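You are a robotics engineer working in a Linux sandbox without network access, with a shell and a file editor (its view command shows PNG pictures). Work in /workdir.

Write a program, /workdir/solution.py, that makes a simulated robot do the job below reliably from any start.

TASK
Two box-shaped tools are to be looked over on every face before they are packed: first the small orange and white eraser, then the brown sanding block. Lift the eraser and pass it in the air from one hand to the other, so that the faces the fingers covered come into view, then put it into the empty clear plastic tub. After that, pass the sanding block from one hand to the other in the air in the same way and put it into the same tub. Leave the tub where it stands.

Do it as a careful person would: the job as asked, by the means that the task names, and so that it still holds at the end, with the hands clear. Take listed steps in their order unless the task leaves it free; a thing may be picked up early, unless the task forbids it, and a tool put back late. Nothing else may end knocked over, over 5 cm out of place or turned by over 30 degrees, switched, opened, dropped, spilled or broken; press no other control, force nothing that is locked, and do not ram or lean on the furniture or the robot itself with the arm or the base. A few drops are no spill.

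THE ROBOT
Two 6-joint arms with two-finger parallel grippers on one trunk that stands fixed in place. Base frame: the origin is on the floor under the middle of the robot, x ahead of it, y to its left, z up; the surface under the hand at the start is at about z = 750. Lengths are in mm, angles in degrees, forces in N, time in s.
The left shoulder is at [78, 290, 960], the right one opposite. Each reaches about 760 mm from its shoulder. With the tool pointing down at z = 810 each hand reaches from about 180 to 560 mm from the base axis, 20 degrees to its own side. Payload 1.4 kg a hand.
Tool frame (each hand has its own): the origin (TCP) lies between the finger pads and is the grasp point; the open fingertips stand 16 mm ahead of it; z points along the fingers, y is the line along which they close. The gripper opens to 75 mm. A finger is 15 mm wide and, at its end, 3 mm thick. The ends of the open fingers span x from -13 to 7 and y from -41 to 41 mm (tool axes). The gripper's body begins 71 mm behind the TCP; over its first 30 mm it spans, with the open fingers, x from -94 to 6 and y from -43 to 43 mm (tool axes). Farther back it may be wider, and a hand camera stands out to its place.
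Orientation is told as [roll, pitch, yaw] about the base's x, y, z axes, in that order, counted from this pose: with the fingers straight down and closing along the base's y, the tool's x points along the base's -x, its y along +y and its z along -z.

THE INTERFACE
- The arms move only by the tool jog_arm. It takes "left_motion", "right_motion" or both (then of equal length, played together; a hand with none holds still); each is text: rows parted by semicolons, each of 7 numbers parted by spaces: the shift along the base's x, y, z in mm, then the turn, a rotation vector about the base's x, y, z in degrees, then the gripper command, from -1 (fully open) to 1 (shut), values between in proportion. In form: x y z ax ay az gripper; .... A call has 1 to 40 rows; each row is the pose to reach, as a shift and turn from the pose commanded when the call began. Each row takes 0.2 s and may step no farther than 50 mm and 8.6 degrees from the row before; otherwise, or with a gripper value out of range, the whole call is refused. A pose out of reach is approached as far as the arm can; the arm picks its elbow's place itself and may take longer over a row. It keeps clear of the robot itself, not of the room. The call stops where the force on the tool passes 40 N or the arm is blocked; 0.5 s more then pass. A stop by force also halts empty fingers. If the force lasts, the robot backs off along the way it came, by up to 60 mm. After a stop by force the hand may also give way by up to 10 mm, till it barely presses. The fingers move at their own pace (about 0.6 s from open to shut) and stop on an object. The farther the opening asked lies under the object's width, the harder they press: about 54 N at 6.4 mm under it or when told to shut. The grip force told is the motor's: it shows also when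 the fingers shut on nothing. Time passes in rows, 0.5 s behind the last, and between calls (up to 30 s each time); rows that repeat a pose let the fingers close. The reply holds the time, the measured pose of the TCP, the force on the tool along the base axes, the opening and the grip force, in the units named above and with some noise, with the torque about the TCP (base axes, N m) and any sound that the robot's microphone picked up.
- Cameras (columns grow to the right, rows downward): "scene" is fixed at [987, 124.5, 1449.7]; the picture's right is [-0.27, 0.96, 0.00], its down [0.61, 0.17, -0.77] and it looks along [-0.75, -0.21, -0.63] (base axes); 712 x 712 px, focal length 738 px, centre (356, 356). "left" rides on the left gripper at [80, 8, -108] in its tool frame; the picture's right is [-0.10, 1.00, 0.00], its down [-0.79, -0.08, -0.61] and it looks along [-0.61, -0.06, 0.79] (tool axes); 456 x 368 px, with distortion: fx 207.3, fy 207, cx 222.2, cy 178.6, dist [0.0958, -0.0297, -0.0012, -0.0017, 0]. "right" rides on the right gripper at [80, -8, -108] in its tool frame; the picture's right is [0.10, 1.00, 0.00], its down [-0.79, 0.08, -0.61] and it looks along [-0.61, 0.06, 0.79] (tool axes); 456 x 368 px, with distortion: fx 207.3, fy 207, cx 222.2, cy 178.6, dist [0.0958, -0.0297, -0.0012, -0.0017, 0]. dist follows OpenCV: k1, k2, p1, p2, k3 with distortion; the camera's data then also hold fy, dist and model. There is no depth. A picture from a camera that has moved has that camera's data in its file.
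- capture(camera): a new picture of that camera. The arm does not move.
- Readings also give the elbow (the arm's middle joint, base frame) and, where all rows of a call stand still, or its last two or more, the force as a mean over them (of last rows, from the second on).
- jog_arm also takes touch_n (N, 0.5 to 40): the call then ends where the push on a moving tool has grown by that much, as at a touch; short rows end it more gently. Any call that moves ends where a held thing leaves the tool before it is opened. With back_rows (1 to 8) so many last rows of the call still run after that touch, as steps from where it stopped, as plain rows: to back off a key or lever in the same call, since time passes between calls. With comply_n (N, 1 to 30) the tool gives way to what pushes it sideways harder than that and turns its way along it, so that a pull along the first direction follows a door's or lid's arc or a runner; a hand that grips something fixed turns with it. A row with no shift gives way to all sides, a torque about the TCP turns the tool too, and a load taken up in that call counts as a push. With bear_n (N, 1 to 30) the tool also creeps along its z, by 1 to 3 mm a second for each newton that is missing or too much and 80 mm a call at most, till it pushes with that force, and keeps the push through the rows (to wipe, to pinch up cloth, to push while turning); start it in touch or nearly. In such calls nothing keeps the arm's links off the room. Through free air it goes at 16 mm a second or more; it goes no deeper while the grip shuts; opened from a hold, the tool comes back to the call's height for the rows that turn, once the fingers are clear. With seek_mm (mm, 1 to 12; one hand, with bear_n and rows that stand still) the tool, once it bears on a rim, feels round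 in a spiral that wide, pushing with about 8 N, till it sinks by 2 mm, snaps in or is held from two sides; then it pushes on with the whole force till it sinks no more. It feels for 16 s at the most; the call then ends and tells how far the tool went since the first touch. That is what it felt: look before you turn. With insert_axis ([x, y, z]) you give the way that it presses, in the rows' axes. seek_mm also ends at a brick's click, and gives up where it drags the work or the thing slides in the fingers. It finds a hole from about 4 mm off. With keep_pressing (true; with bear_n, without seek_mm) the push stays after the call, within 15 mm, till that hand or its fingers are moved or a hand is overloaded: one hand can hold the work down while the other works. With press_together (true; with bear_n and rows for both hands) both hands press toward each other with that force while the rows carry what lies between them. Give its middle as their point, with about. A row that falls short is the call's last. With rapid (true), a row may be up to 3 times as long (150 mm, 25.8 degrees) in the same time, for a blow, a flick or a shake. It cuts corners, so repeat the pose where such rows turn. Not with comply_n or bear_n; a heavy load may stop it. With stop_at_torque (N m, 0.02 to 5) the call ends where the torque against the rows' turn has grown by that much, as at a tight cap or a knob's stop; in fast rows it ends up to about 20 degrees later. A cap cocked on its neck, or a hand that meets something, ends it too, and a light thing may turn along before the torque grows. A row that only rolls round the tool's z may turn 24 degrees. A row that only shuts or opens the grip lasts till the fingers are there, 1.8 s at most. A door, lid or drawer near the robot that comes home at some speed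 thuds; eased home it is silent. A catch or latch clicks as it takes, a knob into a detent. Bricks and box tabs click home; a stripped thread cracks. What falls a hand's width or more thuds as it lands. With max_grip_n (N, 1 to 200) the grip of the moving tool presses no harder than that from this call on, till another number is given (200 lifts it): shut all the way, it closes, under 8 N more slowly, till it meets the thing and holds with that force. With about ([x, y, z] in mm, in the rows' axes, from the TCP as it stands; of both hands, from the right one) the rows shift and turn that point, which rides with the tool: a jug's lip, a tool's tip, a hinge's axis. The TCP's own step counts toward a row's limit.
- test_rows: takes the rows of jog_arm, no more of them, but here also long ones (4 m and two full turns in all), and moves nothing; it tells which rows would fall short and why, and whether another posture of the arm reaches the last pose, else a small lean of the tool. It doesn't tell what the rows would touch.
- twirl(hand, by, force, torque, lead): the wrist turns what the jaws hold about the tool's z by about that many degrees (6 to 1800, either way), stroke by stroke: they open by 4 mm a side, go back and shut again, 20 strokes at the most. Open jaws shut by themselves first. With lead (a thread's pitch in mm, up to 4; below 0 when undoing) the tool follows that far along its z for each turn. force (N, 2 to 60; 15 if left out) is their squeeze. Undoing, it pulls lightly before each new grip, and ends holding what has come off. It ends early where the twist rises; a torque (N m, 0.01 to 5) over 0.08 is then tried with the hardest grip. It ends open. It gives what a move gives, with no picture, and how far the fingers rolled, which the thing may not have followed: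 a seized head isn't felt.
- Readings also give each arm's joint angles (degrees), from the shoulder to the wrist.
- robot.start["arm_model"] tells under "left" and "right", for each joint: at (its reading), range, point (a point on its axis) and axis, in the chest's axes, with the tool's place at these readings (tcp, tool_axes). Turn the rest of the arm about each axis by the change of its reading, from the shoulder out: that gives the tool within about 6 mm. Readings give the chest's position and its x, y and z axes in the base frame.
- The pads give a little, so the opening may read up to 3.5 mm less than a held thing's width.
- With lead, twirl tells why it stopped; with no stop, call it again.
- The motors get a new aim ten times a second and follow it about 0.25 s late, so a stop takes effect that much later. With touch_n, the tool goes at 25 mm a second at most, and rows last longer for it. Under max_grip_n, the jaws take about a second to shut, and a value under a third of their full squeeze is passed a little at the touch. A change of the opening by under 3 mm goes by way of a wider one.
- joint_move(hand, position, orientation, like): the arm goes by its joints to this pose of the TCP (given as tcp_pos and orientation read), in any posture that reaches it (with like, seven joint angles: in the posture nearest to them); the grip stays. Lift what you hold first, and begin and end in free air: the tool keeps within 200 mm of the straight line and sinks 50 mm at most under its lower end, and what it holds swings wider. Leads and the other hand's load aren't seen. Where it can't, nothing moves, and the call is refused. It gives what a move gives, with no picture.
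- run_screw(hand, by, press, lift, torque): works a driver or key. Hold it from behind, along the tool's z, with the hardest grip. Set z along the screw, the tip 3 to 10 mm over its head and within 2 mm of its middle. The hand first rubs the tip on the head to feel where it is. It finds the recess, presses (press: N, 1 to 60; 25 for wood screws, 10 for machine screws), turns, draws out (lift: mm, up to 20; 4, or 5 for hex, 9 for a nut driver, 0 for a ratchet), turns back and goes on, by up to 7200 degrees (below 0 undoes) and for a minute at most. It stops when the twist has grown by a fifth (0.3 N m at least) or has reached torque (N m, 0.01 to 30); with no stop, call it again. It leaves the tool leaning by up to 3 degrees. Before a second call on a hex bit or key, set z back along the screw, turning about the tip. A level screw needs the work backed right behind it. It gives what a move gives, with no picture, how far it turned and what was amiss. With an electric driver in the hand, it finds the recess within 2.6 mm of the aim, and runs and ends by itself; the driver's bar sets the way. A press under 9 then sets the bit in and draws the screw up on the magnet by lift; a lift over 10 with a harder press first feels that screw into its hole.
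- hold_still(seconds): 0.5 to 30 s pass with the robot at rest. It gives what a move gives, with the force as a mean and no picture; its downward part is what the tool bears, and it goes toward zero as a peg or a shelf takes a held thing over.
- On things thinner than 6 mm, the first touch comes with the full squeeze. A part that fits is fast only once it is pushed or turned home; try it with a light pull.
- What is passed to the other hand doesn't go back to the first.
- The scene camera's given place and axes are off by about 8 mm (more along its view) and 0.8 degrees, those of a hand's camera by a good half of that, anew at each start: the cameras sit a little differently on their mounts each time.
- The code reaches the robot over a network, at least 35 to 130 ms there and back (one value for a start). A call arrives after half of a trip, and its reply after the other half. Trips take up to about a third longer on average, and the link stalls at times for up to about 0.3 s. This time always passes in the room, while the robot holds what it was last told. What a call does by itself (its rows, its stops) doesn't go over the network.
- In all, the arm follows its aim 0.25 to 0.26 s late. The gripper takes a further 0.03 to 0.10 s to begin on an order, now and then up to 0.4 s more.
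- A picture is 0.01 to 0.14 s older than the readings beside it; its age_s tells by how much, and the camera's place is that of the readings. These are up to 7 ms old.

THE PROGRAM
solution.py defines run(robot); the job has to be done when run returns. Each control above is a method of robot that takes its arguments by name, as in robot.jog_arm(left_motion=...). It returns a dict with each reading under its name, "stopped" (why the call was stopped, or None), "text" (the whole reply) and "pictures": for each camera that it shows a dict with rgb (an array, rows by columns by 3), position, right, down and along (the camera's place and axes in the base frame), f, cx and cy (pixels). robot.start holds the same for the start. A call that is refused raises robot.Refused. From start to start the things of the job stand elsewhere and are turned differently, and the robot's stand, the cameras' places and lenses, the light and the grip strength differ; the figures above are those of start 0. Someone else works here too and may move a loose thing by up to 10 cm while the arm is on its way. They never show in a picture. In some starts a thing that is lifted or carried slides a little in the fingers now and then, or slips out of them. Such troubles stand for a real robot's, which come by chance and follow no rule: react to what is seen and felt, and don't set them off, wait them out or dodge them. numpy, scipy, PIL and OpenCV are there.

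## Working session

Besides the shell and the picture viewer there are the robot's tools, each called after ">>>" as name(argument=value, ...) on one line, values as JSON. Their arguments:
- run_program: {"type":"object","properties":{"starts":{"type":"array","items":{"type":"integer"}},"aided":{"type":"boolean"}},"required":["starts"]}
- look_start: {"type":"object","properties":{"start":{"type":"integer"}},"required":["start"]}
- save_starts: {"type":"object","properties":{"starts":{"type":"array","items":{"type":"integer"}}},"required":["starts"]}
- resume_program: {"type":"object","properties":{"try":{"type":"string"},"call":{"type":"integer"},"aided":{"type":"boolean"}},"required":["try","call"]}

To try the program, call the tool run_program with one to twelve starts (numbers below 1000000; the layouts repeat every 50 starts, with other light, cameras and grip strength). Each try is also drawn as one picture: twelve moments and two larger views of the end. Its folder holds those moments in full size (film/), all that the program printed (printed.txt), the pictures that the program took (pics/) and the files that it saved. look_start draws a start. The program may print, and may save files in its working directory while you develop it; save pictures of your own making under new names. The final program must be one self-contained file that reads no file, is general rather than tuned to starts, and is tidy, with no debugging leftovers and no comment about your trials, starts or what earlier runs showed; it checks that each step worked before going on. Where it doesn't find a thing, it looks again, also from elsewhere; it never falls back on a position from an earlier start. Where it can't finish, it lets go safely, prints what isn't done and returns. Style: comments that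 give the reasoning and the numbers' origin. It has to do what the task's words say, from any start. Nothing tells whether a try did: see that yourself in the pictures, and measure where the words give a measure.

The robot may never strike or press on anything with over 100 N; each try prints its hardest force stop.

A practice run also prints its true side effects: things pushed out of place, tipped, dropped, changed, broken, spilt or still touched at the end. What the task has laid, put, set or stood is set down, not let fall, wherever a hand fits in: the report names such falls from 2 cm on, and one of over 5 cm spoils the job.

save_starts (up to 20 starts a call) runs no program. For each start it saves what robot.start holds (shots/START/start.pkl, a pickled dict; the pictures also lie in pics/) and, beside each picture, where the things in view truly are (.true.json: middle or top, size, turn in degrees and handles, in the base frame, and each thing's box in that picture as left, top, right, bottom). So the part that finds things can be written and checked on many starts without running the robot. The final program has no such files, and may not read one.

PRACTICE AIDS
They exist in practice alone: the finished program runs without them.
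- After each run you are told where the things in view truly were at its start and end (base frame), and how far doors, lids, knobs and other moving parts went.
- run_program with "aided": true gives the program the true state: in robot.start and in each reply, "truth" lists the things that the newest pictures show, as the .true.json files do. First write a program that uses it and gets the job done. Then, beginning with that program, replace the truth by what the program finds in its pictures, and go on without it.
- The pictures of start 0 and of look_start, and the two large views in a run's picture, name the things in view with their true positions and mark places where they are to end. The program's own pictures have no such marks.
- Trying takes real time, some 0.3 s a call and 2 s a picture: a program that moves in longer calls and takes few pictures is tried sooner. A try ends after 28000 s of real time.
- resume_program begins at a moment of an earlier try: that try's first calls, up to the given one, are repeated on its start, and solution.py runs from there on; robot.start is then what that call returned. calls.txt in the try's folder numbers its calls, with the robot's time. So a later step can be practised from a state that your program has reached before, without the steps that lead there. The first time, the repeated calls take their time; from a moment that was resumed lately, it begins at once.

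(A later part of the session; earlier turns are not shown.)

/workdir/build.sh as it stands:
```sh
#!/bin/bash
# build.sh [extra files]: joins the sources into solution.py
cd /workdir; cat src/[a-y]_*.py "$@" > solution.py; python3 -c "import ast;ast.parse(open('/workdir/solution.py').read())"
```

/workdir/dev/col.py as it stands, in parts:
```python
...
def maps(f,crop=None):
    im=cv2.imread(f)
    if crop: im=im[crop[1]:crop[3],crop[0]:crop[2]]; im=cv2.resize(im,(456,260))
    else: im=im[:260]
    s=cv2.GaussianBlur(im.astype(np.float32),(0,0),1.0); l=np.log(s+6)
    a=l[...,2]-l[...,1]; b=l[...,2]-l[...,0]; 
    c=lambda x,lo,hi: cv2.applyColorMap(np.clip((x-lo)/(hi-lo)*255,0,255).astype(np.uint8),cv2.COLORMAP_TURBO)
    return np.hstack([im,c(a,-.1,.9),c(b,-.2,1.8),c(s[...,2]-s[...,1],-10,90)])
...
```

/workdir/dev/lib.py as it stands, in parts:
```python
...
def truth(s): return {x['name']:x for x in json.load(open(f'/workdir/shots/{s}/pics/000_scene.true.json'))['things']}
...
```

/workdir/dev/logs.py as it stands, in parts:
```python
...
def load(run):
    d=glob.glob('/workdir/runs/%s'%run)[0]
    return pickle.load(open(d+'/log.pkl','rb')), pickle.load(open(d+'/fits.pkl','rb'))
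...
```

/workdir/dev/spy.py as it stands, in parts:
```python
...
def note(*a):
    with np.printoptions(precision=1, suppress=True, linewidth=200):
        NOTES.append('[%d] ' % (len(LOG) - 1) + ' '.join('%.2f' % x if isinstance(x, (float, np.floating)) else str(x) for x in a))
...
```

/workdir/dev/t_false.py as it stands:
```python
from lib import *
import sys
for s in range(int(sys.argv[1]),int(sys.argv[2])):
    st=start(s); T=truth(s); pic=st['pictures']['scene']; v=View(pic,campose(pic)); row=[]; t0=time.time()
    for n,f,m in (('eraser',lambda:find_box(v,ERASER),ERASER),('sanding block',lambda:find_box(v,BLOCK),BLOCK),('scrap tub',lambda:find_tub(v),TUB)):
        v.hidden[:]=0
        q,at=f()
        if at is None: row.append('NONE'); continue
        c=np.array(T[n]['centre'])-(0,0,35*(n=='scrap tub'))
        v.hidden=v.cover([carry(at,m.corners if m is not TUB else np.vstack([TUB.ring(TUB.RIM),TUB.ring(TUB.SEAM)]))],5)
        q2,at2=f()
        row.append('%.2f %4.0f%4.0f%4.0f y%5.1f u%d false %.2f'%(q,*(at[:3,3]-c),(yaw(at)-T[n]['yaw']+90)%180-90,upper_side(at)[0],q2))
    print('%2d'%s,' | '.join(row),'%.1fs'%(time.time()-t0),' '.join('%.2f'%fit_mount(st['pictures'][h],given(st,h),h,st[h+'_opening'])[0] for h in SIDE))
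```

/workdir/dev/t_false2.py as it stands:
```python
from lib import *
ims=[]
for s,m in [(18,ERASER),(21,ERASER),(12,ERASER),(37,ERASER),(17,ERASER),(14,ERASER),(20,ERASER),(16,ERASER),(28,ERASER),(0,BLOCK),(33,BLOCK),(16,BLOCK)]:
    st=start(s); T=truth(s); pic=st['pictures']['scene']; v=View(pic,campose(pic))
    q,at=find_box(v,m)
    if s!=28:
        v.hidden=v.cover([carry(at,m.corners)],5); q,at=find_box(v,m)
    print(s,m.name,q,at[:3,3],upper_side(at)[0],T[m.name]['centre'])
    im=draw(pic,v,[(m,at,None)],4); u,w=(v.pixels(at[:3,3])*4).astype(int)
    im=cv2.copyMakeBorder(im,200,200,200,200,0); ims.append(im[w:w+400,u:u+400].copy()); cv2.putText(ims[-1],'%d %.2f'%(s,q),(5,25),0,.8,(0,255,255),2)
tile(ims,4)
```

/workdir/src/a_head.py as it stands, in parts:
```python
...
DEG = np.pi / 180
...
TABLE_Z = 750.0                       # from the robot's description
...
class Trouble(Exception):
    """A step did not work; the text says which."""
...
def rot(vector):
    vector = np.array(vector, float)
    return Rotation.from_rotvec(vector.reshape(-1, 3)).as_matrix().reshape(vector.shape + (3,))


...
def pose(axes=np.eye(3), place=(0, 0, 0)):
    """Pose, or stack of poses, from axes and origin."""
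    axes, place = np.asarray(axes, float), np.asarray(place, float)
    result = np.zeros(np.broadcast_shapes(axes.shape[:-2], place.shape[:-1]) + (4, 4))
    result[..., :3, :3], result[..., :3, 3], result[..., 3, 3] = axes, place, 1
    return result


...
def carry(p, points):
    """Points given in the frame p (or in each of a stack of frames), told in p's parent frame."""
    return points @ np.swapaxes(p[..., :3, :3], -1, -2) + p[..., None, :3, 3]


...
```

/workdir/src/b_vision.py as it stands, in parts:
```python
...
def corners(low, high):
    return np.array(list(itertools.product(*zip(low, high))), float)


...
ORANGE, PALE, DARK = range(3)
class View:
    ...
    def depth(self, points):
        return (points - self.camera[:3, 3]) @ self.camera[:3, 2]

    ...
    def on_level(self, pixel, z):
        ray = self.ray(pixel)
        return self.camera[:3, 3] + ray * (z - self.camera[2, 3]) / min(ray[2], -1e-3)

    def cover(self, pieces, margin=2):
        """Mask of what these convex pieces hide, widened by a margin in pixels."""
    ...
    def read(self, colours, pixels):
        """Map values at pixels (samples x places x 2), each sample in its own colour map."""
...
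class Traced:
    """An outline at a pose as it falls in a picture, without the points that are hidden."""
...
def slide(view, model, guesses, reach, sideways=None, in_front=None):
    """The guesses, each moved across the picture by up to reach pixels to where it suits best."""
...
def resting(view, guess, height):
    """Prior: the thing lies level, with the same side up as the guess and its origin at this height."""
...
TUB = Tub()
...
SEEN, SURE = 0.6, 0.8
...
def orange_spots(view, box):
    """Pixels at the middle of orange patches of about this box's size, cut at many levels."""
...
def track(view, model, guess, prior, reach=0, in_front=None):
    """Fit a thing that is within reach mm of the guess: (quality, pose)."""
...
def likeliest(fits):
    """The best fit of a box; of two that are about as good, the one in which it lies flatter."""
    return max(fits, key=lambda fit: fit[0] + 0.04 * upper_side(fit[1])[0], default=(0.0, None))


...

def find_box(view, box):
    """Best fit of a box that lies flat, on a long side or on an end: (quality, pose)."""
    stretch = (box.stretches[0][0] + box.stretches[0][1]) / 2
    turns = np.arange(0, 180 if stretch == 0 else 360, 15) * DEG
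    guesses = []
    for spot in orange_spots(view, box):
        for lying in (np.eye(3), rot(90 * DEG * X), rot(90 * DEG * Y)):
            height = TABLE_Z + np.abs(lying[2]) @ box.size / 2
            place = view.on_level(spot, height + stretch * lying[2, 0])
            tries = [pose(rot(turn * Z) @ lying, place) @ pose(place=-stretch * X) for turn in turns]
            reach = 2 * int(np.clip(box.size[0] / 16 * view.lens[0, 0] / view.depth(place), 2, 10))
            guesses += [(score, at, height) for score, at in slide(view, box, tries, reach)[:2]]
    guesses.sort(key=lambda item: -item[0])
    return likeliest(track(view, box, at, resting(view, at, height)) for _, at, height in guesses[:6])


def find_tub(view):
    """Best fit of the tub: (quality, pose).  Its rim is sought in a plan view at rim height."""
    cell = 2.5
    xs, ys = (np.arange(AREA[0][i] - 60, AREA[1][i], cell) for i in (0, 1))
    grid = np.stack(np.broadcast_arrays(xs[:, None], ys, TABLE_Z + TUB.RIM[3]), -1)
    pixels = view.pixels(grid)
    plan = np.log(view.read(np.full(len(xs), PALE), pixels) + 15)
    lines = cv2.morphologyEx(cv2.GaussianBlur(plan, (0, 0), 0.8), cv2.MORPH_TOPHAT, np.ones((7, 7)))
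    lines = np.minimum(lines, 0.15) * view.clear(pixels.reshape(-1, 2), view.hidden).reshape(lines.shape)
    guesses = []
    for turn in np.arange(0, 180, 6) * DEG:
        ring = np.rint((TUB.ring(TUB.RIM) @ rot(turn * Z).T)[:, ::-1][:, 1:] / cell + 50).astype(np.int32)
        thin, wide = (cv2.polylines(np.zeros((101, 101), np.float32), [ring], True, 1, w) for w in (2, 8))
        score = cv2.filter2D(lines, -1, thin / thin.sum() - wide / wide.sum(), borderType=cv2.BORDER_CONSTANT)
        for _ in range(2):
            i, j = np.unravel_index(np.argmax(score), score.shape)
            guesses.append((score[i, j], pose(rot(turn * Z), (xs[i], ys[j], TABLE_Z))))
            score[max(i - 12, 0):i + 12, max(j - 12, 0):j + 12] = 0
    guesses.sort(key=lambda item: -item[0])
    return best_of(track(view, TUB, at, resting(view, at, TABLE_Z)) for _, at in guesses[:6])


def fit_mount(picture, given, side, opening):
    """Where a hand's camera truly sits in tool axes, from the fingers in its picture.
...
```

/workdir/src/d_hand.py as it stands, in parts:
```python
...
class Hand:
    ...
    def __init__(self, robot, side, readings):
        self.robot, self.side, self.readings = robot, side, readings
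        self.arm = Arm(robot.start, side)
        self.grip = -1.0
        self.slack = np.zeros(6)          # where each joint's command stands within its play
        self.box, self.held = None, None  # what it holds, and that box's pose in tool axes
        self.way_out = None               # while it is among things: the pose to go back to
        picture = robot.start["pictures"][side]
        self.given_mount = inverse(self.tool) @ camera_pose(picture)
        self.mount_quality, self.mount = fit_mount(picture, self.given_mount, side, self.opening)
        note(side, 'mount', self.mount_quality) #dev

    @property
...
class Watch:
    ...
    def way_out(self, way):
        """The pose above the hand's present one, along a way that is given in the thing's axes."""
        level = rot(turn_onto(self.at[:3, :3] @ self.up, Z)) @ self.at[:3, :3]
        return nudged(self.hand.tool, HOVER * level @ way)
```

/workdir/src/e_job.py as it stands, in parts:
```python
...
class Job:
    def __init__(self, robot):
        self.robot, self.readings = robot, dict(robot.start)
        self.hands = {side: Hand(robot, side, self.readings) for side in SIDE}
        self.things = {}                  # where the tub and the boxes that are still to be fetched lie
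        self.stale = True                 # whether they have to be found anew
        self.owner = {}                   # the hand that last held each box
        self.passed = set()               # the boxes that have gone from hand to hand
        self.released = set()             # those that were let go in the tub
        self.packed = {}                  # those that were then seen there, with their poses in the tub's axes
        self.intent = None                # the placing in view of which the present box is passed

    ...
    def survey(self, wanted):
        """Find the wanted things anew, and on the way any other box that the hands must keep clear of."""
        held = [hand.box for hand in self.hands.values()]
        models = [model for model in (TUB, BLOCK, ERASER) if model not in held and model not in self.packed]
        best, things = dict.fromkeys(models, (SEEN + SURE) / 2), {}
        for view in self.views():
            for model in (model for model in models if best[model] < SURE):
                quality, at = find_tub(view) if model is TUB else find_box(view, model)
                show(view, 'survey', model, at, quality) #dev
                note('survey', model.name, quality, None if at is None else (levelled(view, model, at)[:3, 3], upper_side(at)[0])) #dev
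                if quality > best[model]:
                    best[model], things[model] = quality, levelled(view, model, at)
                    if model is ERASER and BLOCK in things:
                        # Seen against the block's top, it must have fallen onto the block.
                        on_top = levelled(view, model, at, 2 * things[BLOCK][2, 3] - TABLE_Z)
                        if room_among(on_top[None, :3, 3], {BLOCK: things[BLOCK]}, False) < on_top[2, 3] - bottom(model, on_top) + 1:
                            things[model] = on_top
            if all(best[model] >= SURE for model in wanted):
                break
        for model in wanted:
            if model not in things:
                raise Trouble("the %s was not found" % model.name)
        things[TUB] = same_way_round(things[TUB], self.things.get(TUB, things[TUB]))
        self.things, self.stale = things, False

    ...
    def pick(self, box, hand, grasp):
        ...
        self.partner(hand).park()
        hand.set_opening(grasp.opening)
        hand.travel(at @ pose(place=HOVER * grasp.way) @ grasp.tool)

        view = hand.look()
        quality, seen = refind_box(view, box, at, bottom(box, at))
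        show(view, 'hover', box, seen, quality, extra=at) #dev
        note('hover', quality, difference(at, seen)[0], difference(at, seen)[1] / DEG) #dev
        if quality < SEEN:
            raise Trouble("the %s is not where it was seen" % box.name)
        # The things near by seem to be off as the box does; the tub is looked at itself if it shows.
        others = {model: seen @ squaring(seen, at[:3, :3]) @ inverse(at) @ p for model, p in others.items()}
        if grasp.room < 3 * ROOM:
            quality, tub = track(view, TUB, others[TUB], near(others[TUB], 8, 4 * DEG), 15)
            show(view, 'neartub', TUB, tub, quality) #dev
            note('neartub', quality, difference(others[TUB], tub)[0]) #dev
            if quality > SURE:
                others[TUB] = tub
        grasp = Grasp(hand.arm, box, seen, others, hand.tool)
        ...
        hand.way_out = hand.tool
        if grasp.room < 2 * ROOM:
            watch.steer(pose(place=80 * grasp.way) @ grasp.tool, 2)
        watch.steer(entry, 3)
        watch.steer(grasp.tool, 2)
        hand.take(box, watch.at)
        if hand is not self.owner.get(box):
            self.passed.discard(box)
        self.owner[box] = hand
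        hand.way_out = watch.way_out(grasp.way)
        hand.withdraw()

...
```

View /workdir/dev/a.jpg

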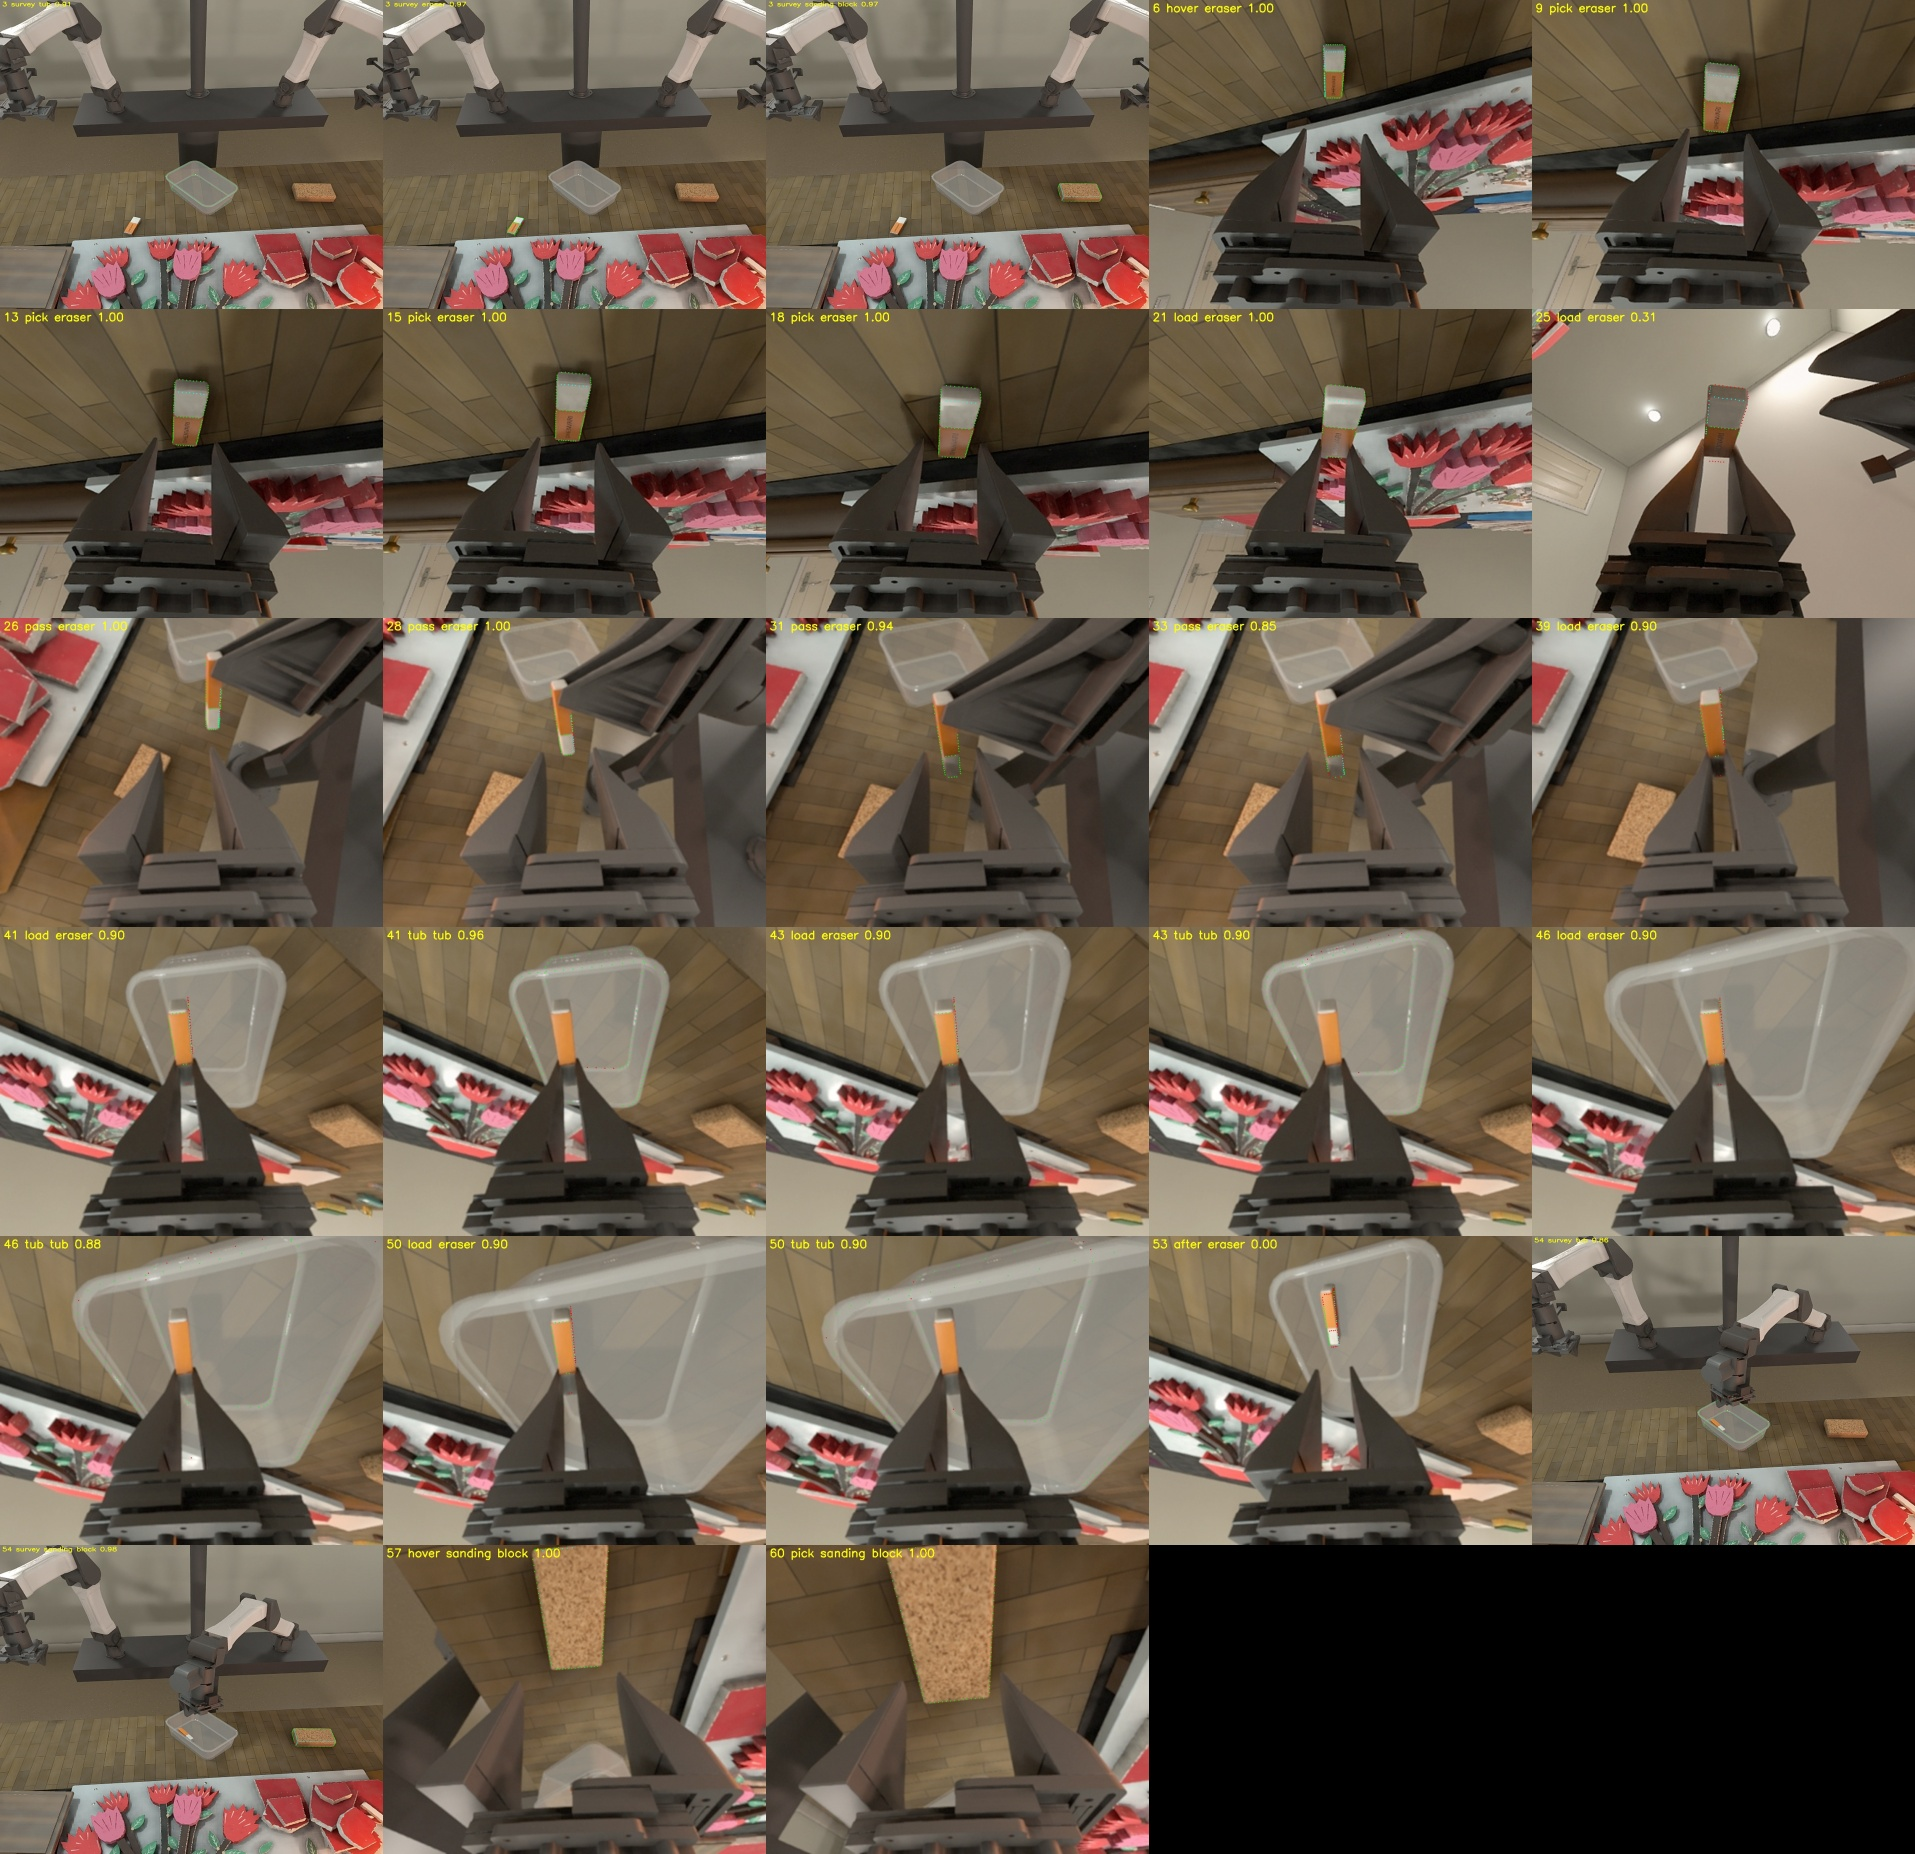

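View /workdir/shots/28/pics/000_scene.png

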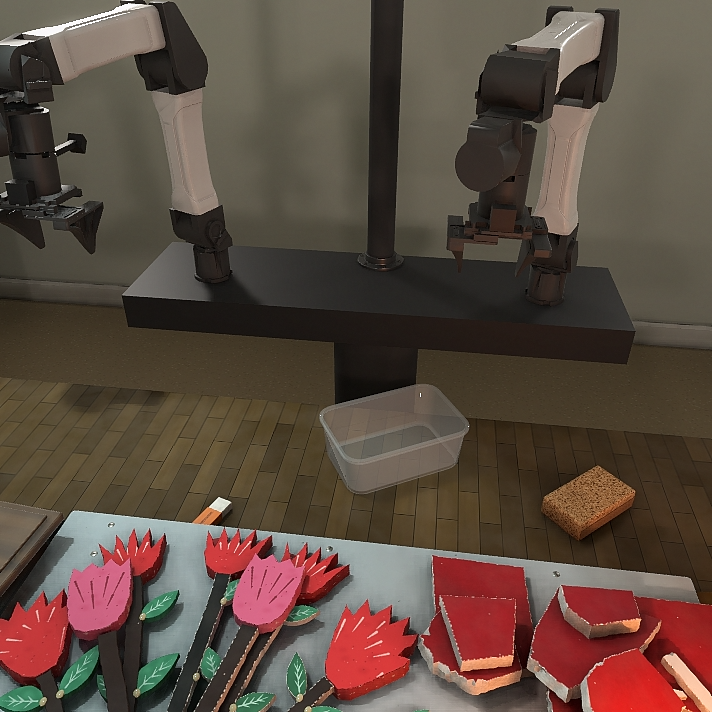

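```bash
cd /workdir/dev && sed -i 's/im=cv2.copyMakeBorder(im,200,200,200,200,0); ims.append(im\[w:w+400,u:u+400\].copy())/print(u\/\/4,w\/\/4); ims.append(cv2.warpAffine(im,np.float32([[1,0,200-u],[0,1,200-w]]),(400,400)))/' t_false2.py && python3 t_false2.py
```

```text
18 eraser 0.976822 [ 625.5 -449.8  755.1] 2 [363.0, -291.0, 756.0]
-4 565
21 eraser 0.93387014 [ 670.5 -489.7  762.1] 2 [552.0, -356.0, 756.0]
4 389
12 eraser 0.83829117 [741.8 357.6 755.6] 2 [430.0, -215.0, 756.0]
718 609
37 eraser 0.8310617 [435.  534.6 757. ] 1 [638.0, -321.0, 756.0]
167 126
17 eraser 0.7890499374012888 [760.1 -51.9 760.5] 1 [405.0, -273.0, 756.0]
-11 539
14 eraser 0.7936233 [794.5 -85.  761.5] 1 [573.0, -208.0, 756.0]
85 708
20 eraser 0.78257275 [778.8 154.5 763.8] 1 [424.0, -310.0, 756.0]
708 585
16 eraser 0.7823625 [760.  214.1 781.9] 0 [393.0, -196.0, 756.0]
657 679
28 eraser 0.68747073 [766.1 -74.3 767.6] 1 [553.0, -154.0, 757.0]
221 682
0 sanding block 0.85 [ 656.9 -369.1  761.2] 2 [443.0, 223.0, 765.0]
-7 588
33 sanding block 0.9 [ 761.2 -380.7  766.4] 2 [492.0, 288.0, 765.0]
666 702
16 sanding block 0.7825757 [786.5 215.2 805.1] 0 [410.0, 342.0, 765.0]
680 697
```

View /workdir/dev/a.jpg

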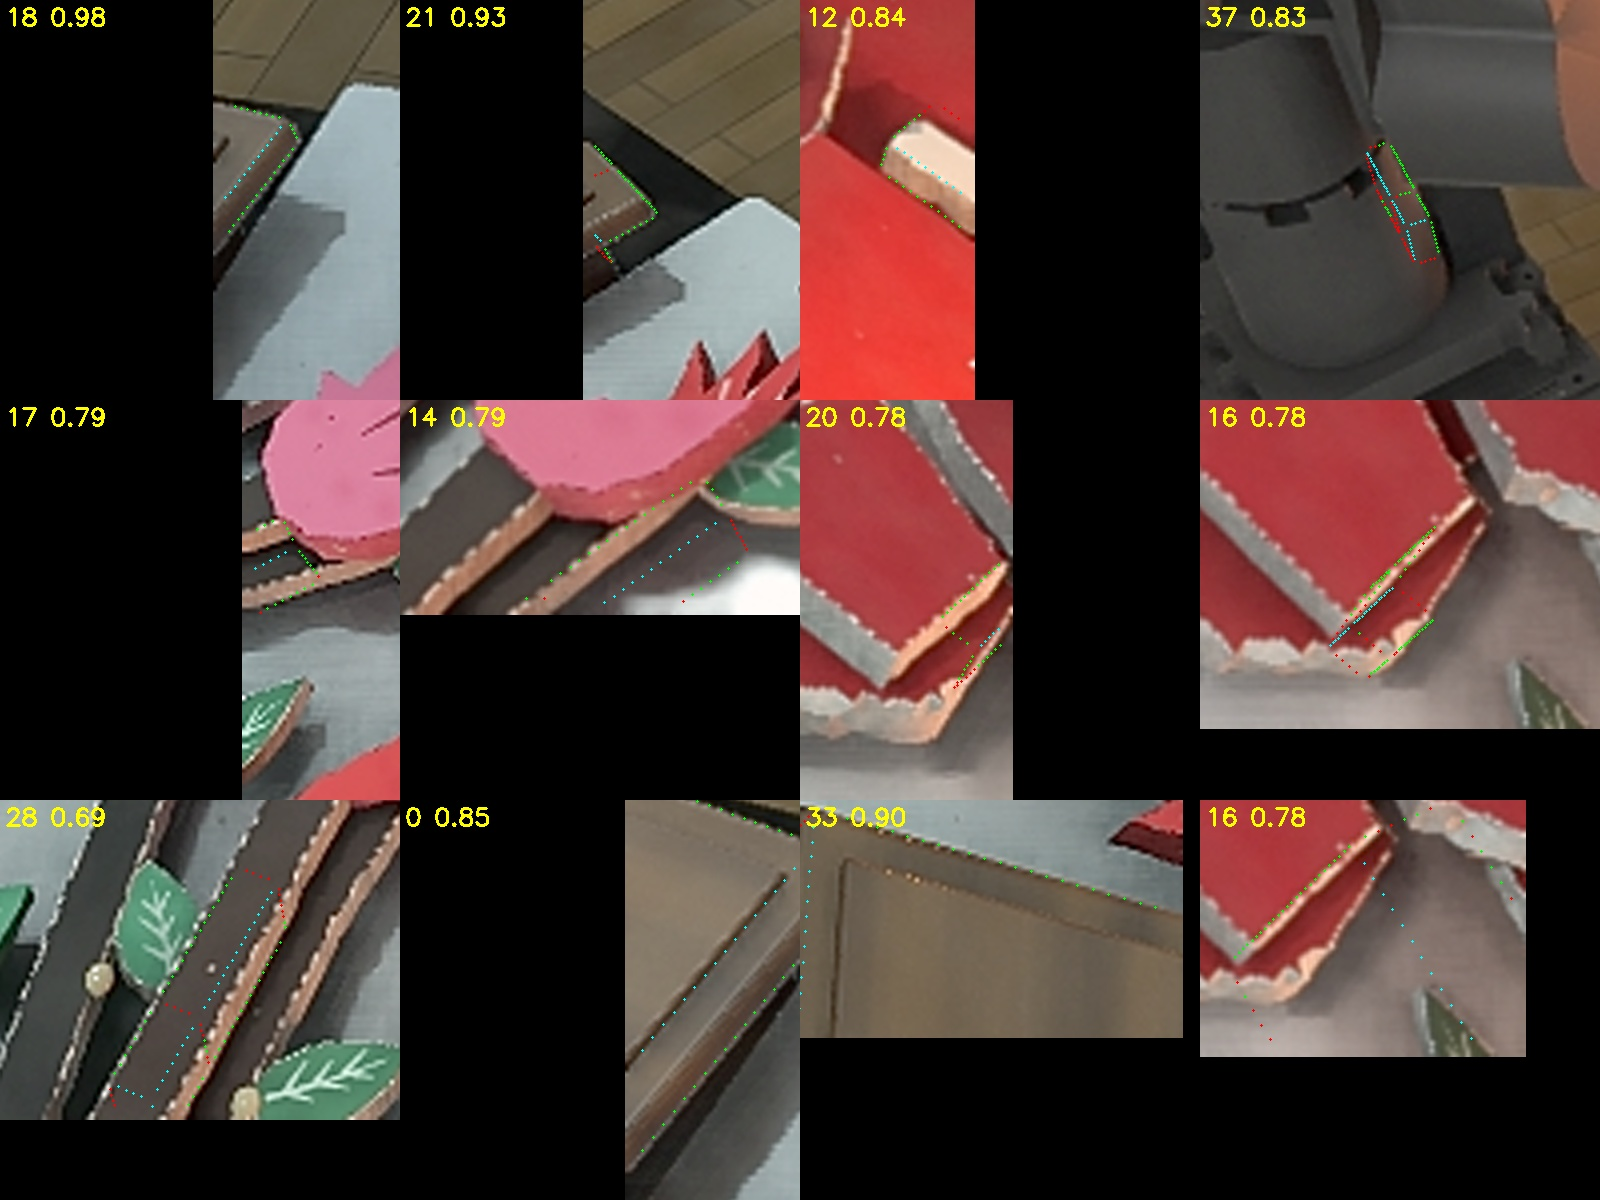

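```bash
cd /workdir && python3 - <<'E'
p='src/b_vision.py'; s=open(p).read()
old=s[s.index('def find_box(view, box):'):s.index('def find_tub(view):')]
new='''def likeness(view, box, at):
    """From 0 to 1: whether the box shows nearly whole at this pose, and is more orange than what is around it.

    Clutter, above all at the picture's rim, has outlines that fit as well as the true one."""
    low, high = -box.size / 2, box.size / 2
    low[0], high[0] = box.stretches[0][:2]
    inner, outer, wide = (view.cover([carry(at, points)], margin) & (view.hidden == 0)
                          for points, margin in ((corners(low, high), 0), (box.corners, 2), (box.corners, 8)))
    if not inner.any() or not (wide > outer).any():
        return 0.0
    orange = view.maps[ORANGE]
    filled = np.mean(orange[inner > 0] > 1.2 * np.median(orange[wide > outer]) + 4)
    return min(1.0, filled / 0.7) * min(1.0, Traced(view, box, at).share_shown / 0.8)


def find_box(view, box, ruled_out=()):
    """Best fit of a box that lies flat, on a long side or on an end: (quality, pose)."""
    stretch = (box.stretches[0][0] + box.stretches[0][1]) / 2
    turns = np.arange(0, 180 if stretch == 0 else 360, 15) * DEG
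    guesses = []
    for spot in orange_spots(view, box):
        for lying in (np.eye(3), rot(90 * DEG * X), rot(90 * DEG * Y)):
            height = TABLE_Z + np.abs(lying[2]) @ box.size / 2
            place = view.on_level(spot, height + stretch * lying[2, 0])
            tries = [pose(rot(turn * Z) @ lying, place) @ pose(place=-stretch * X) for turn in turns]
            reach = 2 * int(np.clip(box.size[0] / 16 * view.lens[0, 0] / view.depth(place), 2, 10))
            guesses += [(score * likeness(view, box, at), at, height)
                        for score, at in slide(view, box, tries, reach)[:2]
                        if all(np.linalg.norm(at[:2, 3] - other[:2, 3]) > 25 for other in ruled_out)]
    guesses.sort(key=lambda item: -item[0])
    fits = [track(view, box, at, resting(view, at, height)) for _, at, height in guesses[:6]]
    return likeliest((quality * likeness(view, box, at), at) for quality, at in fits)


'''
s=s.replace(old,new)
open(p,'w').write(s)
E
cd dev; (OMP_NUM_THREADS=1 python3 t_false.py 0 20 > /tmp/o1 & OMP_NUM_THREADS=1 python3 t_false.py 20 40 > /tmp/o2; wait); cat /tmp/o1 /tmp/o2 | cut -c1-86,130-; python3 - <<'E'
from lib import *
for n in ('eraser','sanding block','scrap tub'):
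    c=np.array([truth(s)[n]['centre'] for s in range(40)]); print(n,c.min(0),c.max(0))
print(list(truth(28)), json.load(open('/workdir/shots/28/pics/000_scene.true.json')).keys())
E
```

```text
 0 0.98    1   6  -6 y  0.4 u2 false 0.60 | 1.00   -3   4 -10 y  0.0 u2 false 0.44 | 0 0.86 0.81
 1 1.00   -3   1 -10 y  1.4 u2 false 0.51 | 0.99   -5   7 -17 y -1.3 u2 false 0.05 | 0 0.78 0.80
 2 1.00    0   7  -3 y  0.5 u2 false 0.59 | 0.99   -9   9 -13 y -0.0 u2 false 0.01 | 0 0.84 0.93
 3 0.97   -9   1  -7 y -2.1 u2 false 0.65 | 0.97  -10   7  -5 y -1.1 u2 false 0.29 | 0 0.88 0.87
 4 1.00    0   7   6 y  1.4 u2 false 0.52 | 1.00   -7  13   3 y -0.5 u2 false 0.22 | 0 0.92 0.91
 5 0.87    6  11   2 y -0.9 u2 false 0.26 | 1.00   -3   0  -6 y  0.1 u2 false 0.00 | 0 0.88 0.92
 6 0.94   11 -17   3 y  0.6 u2 false 0.62 | 1.00   10 -12  -4 y  0.2 u2 false 0.02 | 0 0.90 0.82
 7 1.00  -12  -4   5 y -0.7 u2 false 0.52 | 1.00  -22  -2   0 y  0.7 u2 false 0.00 | 00.86 0.88
 8 0.99  -11 -18  14 y -0.9 u2 false 0.51 | 1.00  -12  -8  17 y  0.1 u2 false 0.51 | 0 0.83 0.87
 9 1.00   13  19  -6 y  0.3 u2 false 0.30 | 1.00   12  18  -4 y -0.8 u2 false 0.05 | 0 0.69 0.81
10 0.86   14  -4 -11 y -1.1 u2 false 0.64 | 1.00    6   2 -17 y -0.1 u2 false 0.46 | 0 0.82 0.95
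11 0.99   -7 -19  -1 y -1.7 u2 false 0.50 | 1.00  -19 -17 -19 y -0.1 u2 false 0.49 | 0 0.88 0.93
12 0.91   -7  10   0 y  1.6 u2 false 0.62 | 0.96  -17  13 -11 y -1.4 u2 false 0.29 | 0 0.88 0.91
13 0.99   -6 -11   1 y  1.9 u2 false 0.57 | 1.00  -10  -4  -2 y  0.8 u2 false 0.65 | 0 0.83 0.86
14 0.94    4   2   5 y  0.0 u2 false 0.57 | 1.00    1   3  -5 y -0.6 u2 false 0.04 | 0 0.82 0.87
15 1.00   -6   5   2 y -0.1 u2 false 0.68 | 0.94  -11   5  -7 y -0.3 u2 false 0.13 | 0 0.76 0.81
16 0.99   -2  20  -5 y -0.1 u2 false 0.56 | 0.98    3  22   1 y -0.7 u2 false 0.31 | 0 0.80 0.82
17 1.00   -9  -1  -8 y  0.5 u2 false 0.50 | 1.00  -13   0 -10 y -0.2 u2 false 0.17 | 0 0.80 0.83
18 1.00    4   4  -7 y  0.0 u2 false 0.48 | 0.97  -11   5 -17 y -1.3 u2 false 0.47 | 0 0.82 0.82
19 1.00    4  13   4 y  0.0 u2 false 0.65 | 1.00    4  16   5 y -0.3 u2 false 0.03 | 0 0.91 0.90
20 1.00   -6   8  -6 y -0.3 u2 false 0.52 | 1.00   -9  14 -12 y -0.6 u2 false 0.38 | 0 0.95 0.90
21 1.00    6   2   5 y -1.5 u2 false 0.65 | 1.00    5   5  -3 y -0.4 u2 false 0.40 | 0 0.80 0.93
22 1.00   13   1   5 y -0.8 u2 false 0.61 | 0.97    8   8   1 y  0.3 u2 false 0.00 | 0 0.88 0.89
23 0.92   -2  -2  14 y -1.1 u2 false 0.37 | 1.00    3   3  19 y -0.5 u2 false 0.33 | 0 0.91 0.75
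24 0.99    7  10  -1 y  1.2 u2 false 0.68 | 0.88    7  20  -3 y -0.9 u2 false 0.22 | 0 0.84 0.78
25 0.90    5   5  -4 y -1.3 u2 false 0.52 | 1.00    6   9  -4 y -0.6 u2 false 0.20 | 0 0.86 0.93
26 1.00    0   7   9 y -0.4 u2 false 0.49 | 0.95    0  16   8 y -0.4 u2 false 0.54 | 0 0.78 0.91
27 0.80  -15  10   8 y -1.2 u2 false 0.60 | 1.00  -14  12   6 y -0.8 u2 false 0.00 | 00.85 0.87
28 0.53  -11  -7   2 y -1.9 u2 false 0.62 | 1.00  -12  -0  -1 y  0.1 u2 false 0.75 | 0 0.76 0.78
29 0.89    1  -1   1 y  1.2 u2 false 0.51 | 0.94  -28   3 -18 y  0.7 u2 false 0.40 | 0 0.85 0.85
30 0.97    8  -7   1 y  0.0 u2 false 0.74 | 1.00   -3 -11 -13 y  0.2 u2 false 0.57 | 0 0.80 0.89
31 0.97    4  11 -16 y -0.4 u2 false 0.67 | 0.94   -3  16 -18 y -0.7 u2 false 0.39 | 0 0.81 0.81
32 1.00  -20 -23   4 y -1.2 u2 false 0.24 | 0.98  -18 -22  -2 y -0.9 u2 false 0.08 | 0 0.91 0.88
33 1.00   13 -11   2 y  0.5 u2 false 0.19 | 1.00   18   0  -5 y -0.9 u2 false 0.62 | 0 0.87 0.88
34 1.00    1   1  -9 y  1.0 u2 false 0.68 | 0.96  -10   4 -13 y  0.2 u2 false 0.42 | 0 0.78 0.87
35 0.99   -3 -11   2 y -0.8 u2 false 0.47 | 0.99   -3 -10  -5 y  0.1 u2 false 0.31 | 0 0.86 0.87
36 0.94    0   4  -1 y  1.4 u2 false 0.52 | 1.00   -7   5 -12 y  0.3 u2 false 0.25 | 0 0.81 0.82
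37 1.00    3  -5  -5 y -1.6 u2 false 0.83 | 0.99    0  -5  -9 y  0.4 u2 false 0.77 | 0 0.91 0.88
38 0.94   -3  10   3 y  0.2 u2 false 0.33 | 0.97   -0  15   3 y  0.1 u2 false 0.56 | 00.82 0.83
39 1.00    9   1  12 y -0.6 u2 false 0.52 | 1.00   -5  -3   3 y  0.4 u2 false 0.05 | 0 0.87 0.89
eraser [ 358. -356.  756.] [638. -78. 757.]
sanding block [374. 110. 765.] [579. 380. 765.]
scrap tub [367. -98. 785.] [583. 134. 785.]
['eraser', 'scrap tub', 'sanding block'] dict_keys(['time_s', 'things'])
```

```bash
cd /workdir && python3 - <<'E'
p='src/e_job.py'; s=open(p).read()
s=s.replace('''        self.intent = None                # the placing''','''        self.ruled_out = []               # where a hand, looking from close by, did not find the present box
        self.intent = None                # the placing''')
s=s.replace('''find_tub(view) if model is TUB else find_box(view, model)
''','''find_tub(view) if model is TUB else find_box(view, model, self.ruled_out)
''')
s=s.replace('''            if model not in things:
                raise Trouble("the %s was not found" % model.name)''','''            if model not in things:
                self.ruled_out = []
                raise Trouble("the %s was not found" % model.name)''')
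s=s.replace('''        if quality < SEEN:
            raise Trouble("the %s is not where it was seen" % box.name)''','''        if quality < SEEN:
            self.ruled_out.append(at)
            raise Trouble("the %s is not where it was seen" % box.name)''')
s=s.replace('''        self.owner[box] = hand
        hand.way_out = watch.way_out(grasp.way)''','''        self.released.discard(box)
        self.owner[box], self.ruled_out = hand, []
        hand.way_out = watch.way_out(grasp.way)''')
open(p,'w').write(s)
p='src/d_hand.py'; s=open(p).read()
s=s.replace('''        self.mount_quality, self.mount = fit_mount(picture, self.given_mount, side, self.opening)
        note(side, 'mount', self.mount_quality) #dev
''','''        quality, mount = fit_mount(picture, self.given_mount, side, self.opening)
        self.mount = mount if quality > SEEN else self.given_mount
        note(side, 'mount', quality) #dev
''')
open(p,'w').write(s)
E
./build.sh dev/spy.py
```

```text
(no output)
```

>>> run_program(starts=[1,2,28], aided=true)

```text
start 1: the program ran to its end; ended at 150 s after 85 calls; force stops 0; side effects: none; picture: runs/013_start1/film.png
truly, at the start (base frame, mm): eraser middle [403.0, -166.0, 756.0], turned 142.0 degrees; scrap tub middle [426.0, 9.0, 785.0], turned 178.0 degrees; sanding block middle [411.0, 276.0, 765.0], turned -1.0 degrees; foam offcut middle [679.0, 251.0, 819.0], turned 96.0 degrees; foam offcut middle [678.0, 133.0, 789.0], turned 3.0 degrees
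truly, at the end (base frame, mm): eraser middle [386.0, -14.0, 765.0], turned -5.0 degrees; scrap tub middle [426.0, 9.0, 785.0], turned 178.0 degrees; sanding block middle [420.0, 24.0, 785.0], turned -177.0 degrees; pot of red poster paint middle [350.0, 710.0, 771.0], turned 90.0 degrees; unpainted foam flower head middle [519.0, 711.0, 759.0], turned 104.0 degrees; pot of green poster paint middle [350.0, 800.0, 771.0], turned 90.0 degrees; flat paint brush middle [425.0, 790.0, 755.0], turned 92.0 degrees; wooden box lid middle [700.0, -526.0, 819.0], turned to -0.0 degrees (shut 0.0, open 100.0)
truly, parts that move: wooden box lid turns from 0 (shut) to 100 (open) degrees: -0 at the start, -0 to -0 on the way, -0 at the end
Done: the eraser was passed from hand to hand and is in the tub.
Done: the sanding block was passed from hand to hand and is in the tub.

start 2: the program ran to its end; ended at 268 s after 144 calls; force stops 0; side effects: none; picture: runs/013_start2/film.png
truly, at the start (base frame, mm): eraser middle [445.0, -271.0, 756.0], turned 143.0 degrees; scrap tub middle [475.0, -34.0, 785.0], turned 75.0 degrees; sanding block middle [547.0, 263.0, 765.0], turned -150.0 degrees
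truly, at the end (base frame, mm): eraser middle [498.0, -54.0, 765.0], turned -116.0 degrees; scrap tub middle [475.0, -34.0, 785.0], turned 75.0 degrees; sanding block middle [467.0, -26.0, 785.0], turned 73.0 degrees
truly, parts that move: wooden box lid turns from 0 (shut) to 100 (open) degrees: -0 at the start, -0 to -0 on the way, -0 at the end
The right hand was stopped: stopped in row 7 (right hand): the held thing left the tool; the commanded pose is now the measured one.
The eraser has shifted in the left hand.
The eraser has shifted in the left hand.
The sanding block has shifted in the right hand.
The sanding block has shifted in the right hand.
Done: the eraser was passed from hand to hand and is in the tub.
Done: the sanding block was passed from hand to hand and is in the tub.

start 28: the program ran to its end; ended at 305 s after 159 calls; force stops 0; side effects: none; picture: runs/013_start28/film.png
truly, at the start (base frame, mm): eraser middle [553.0, -154.0, 757.0], turned 161.0 degrees; scrap tub middle [397.0, 66.0, 785.0], turned -59.0 degrees; sanding block middle [464.0, 330.0, 765.0], turned -48.0 degrees
truly, at the end (base frame, mm): scrap tub middle [397.0, 66.0, 785.0], turned -59.0 degrees; sanding block middle [398.0, 61.0, 785.0], turned -85.0 degrees; wooden box lid middle [700.0, -476.0, 819.0], turned to -0.0 degrees (shut 0.0, open 100.0); foam offcut middle [679.0, 301.0, 819.0], turned 96.0 degrees; foam offcut middle [692.0, 367.0, 786.0], turned 65.0 degrees; pencil middle [500.0, -790.0, 754.0], turned 96.0 degrees
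truly, parts that move: wooden box lid turns from 0 (shut) to 100 (open) degrees: -0 at the start, -0 to -0 on the way, -0 at the end
The right hand was stopped: stopped in row 1 (right hand): the arm was blocked (hand on something outside); the commanded pose is now the measured one.
The eraser has shifted in the right hand.
The left hand does not see the eraser.
Done: the eraser was passed from hand to hand and is in the tub.
Done: the sanding block was passed from hand to hand and is in the tub.
```

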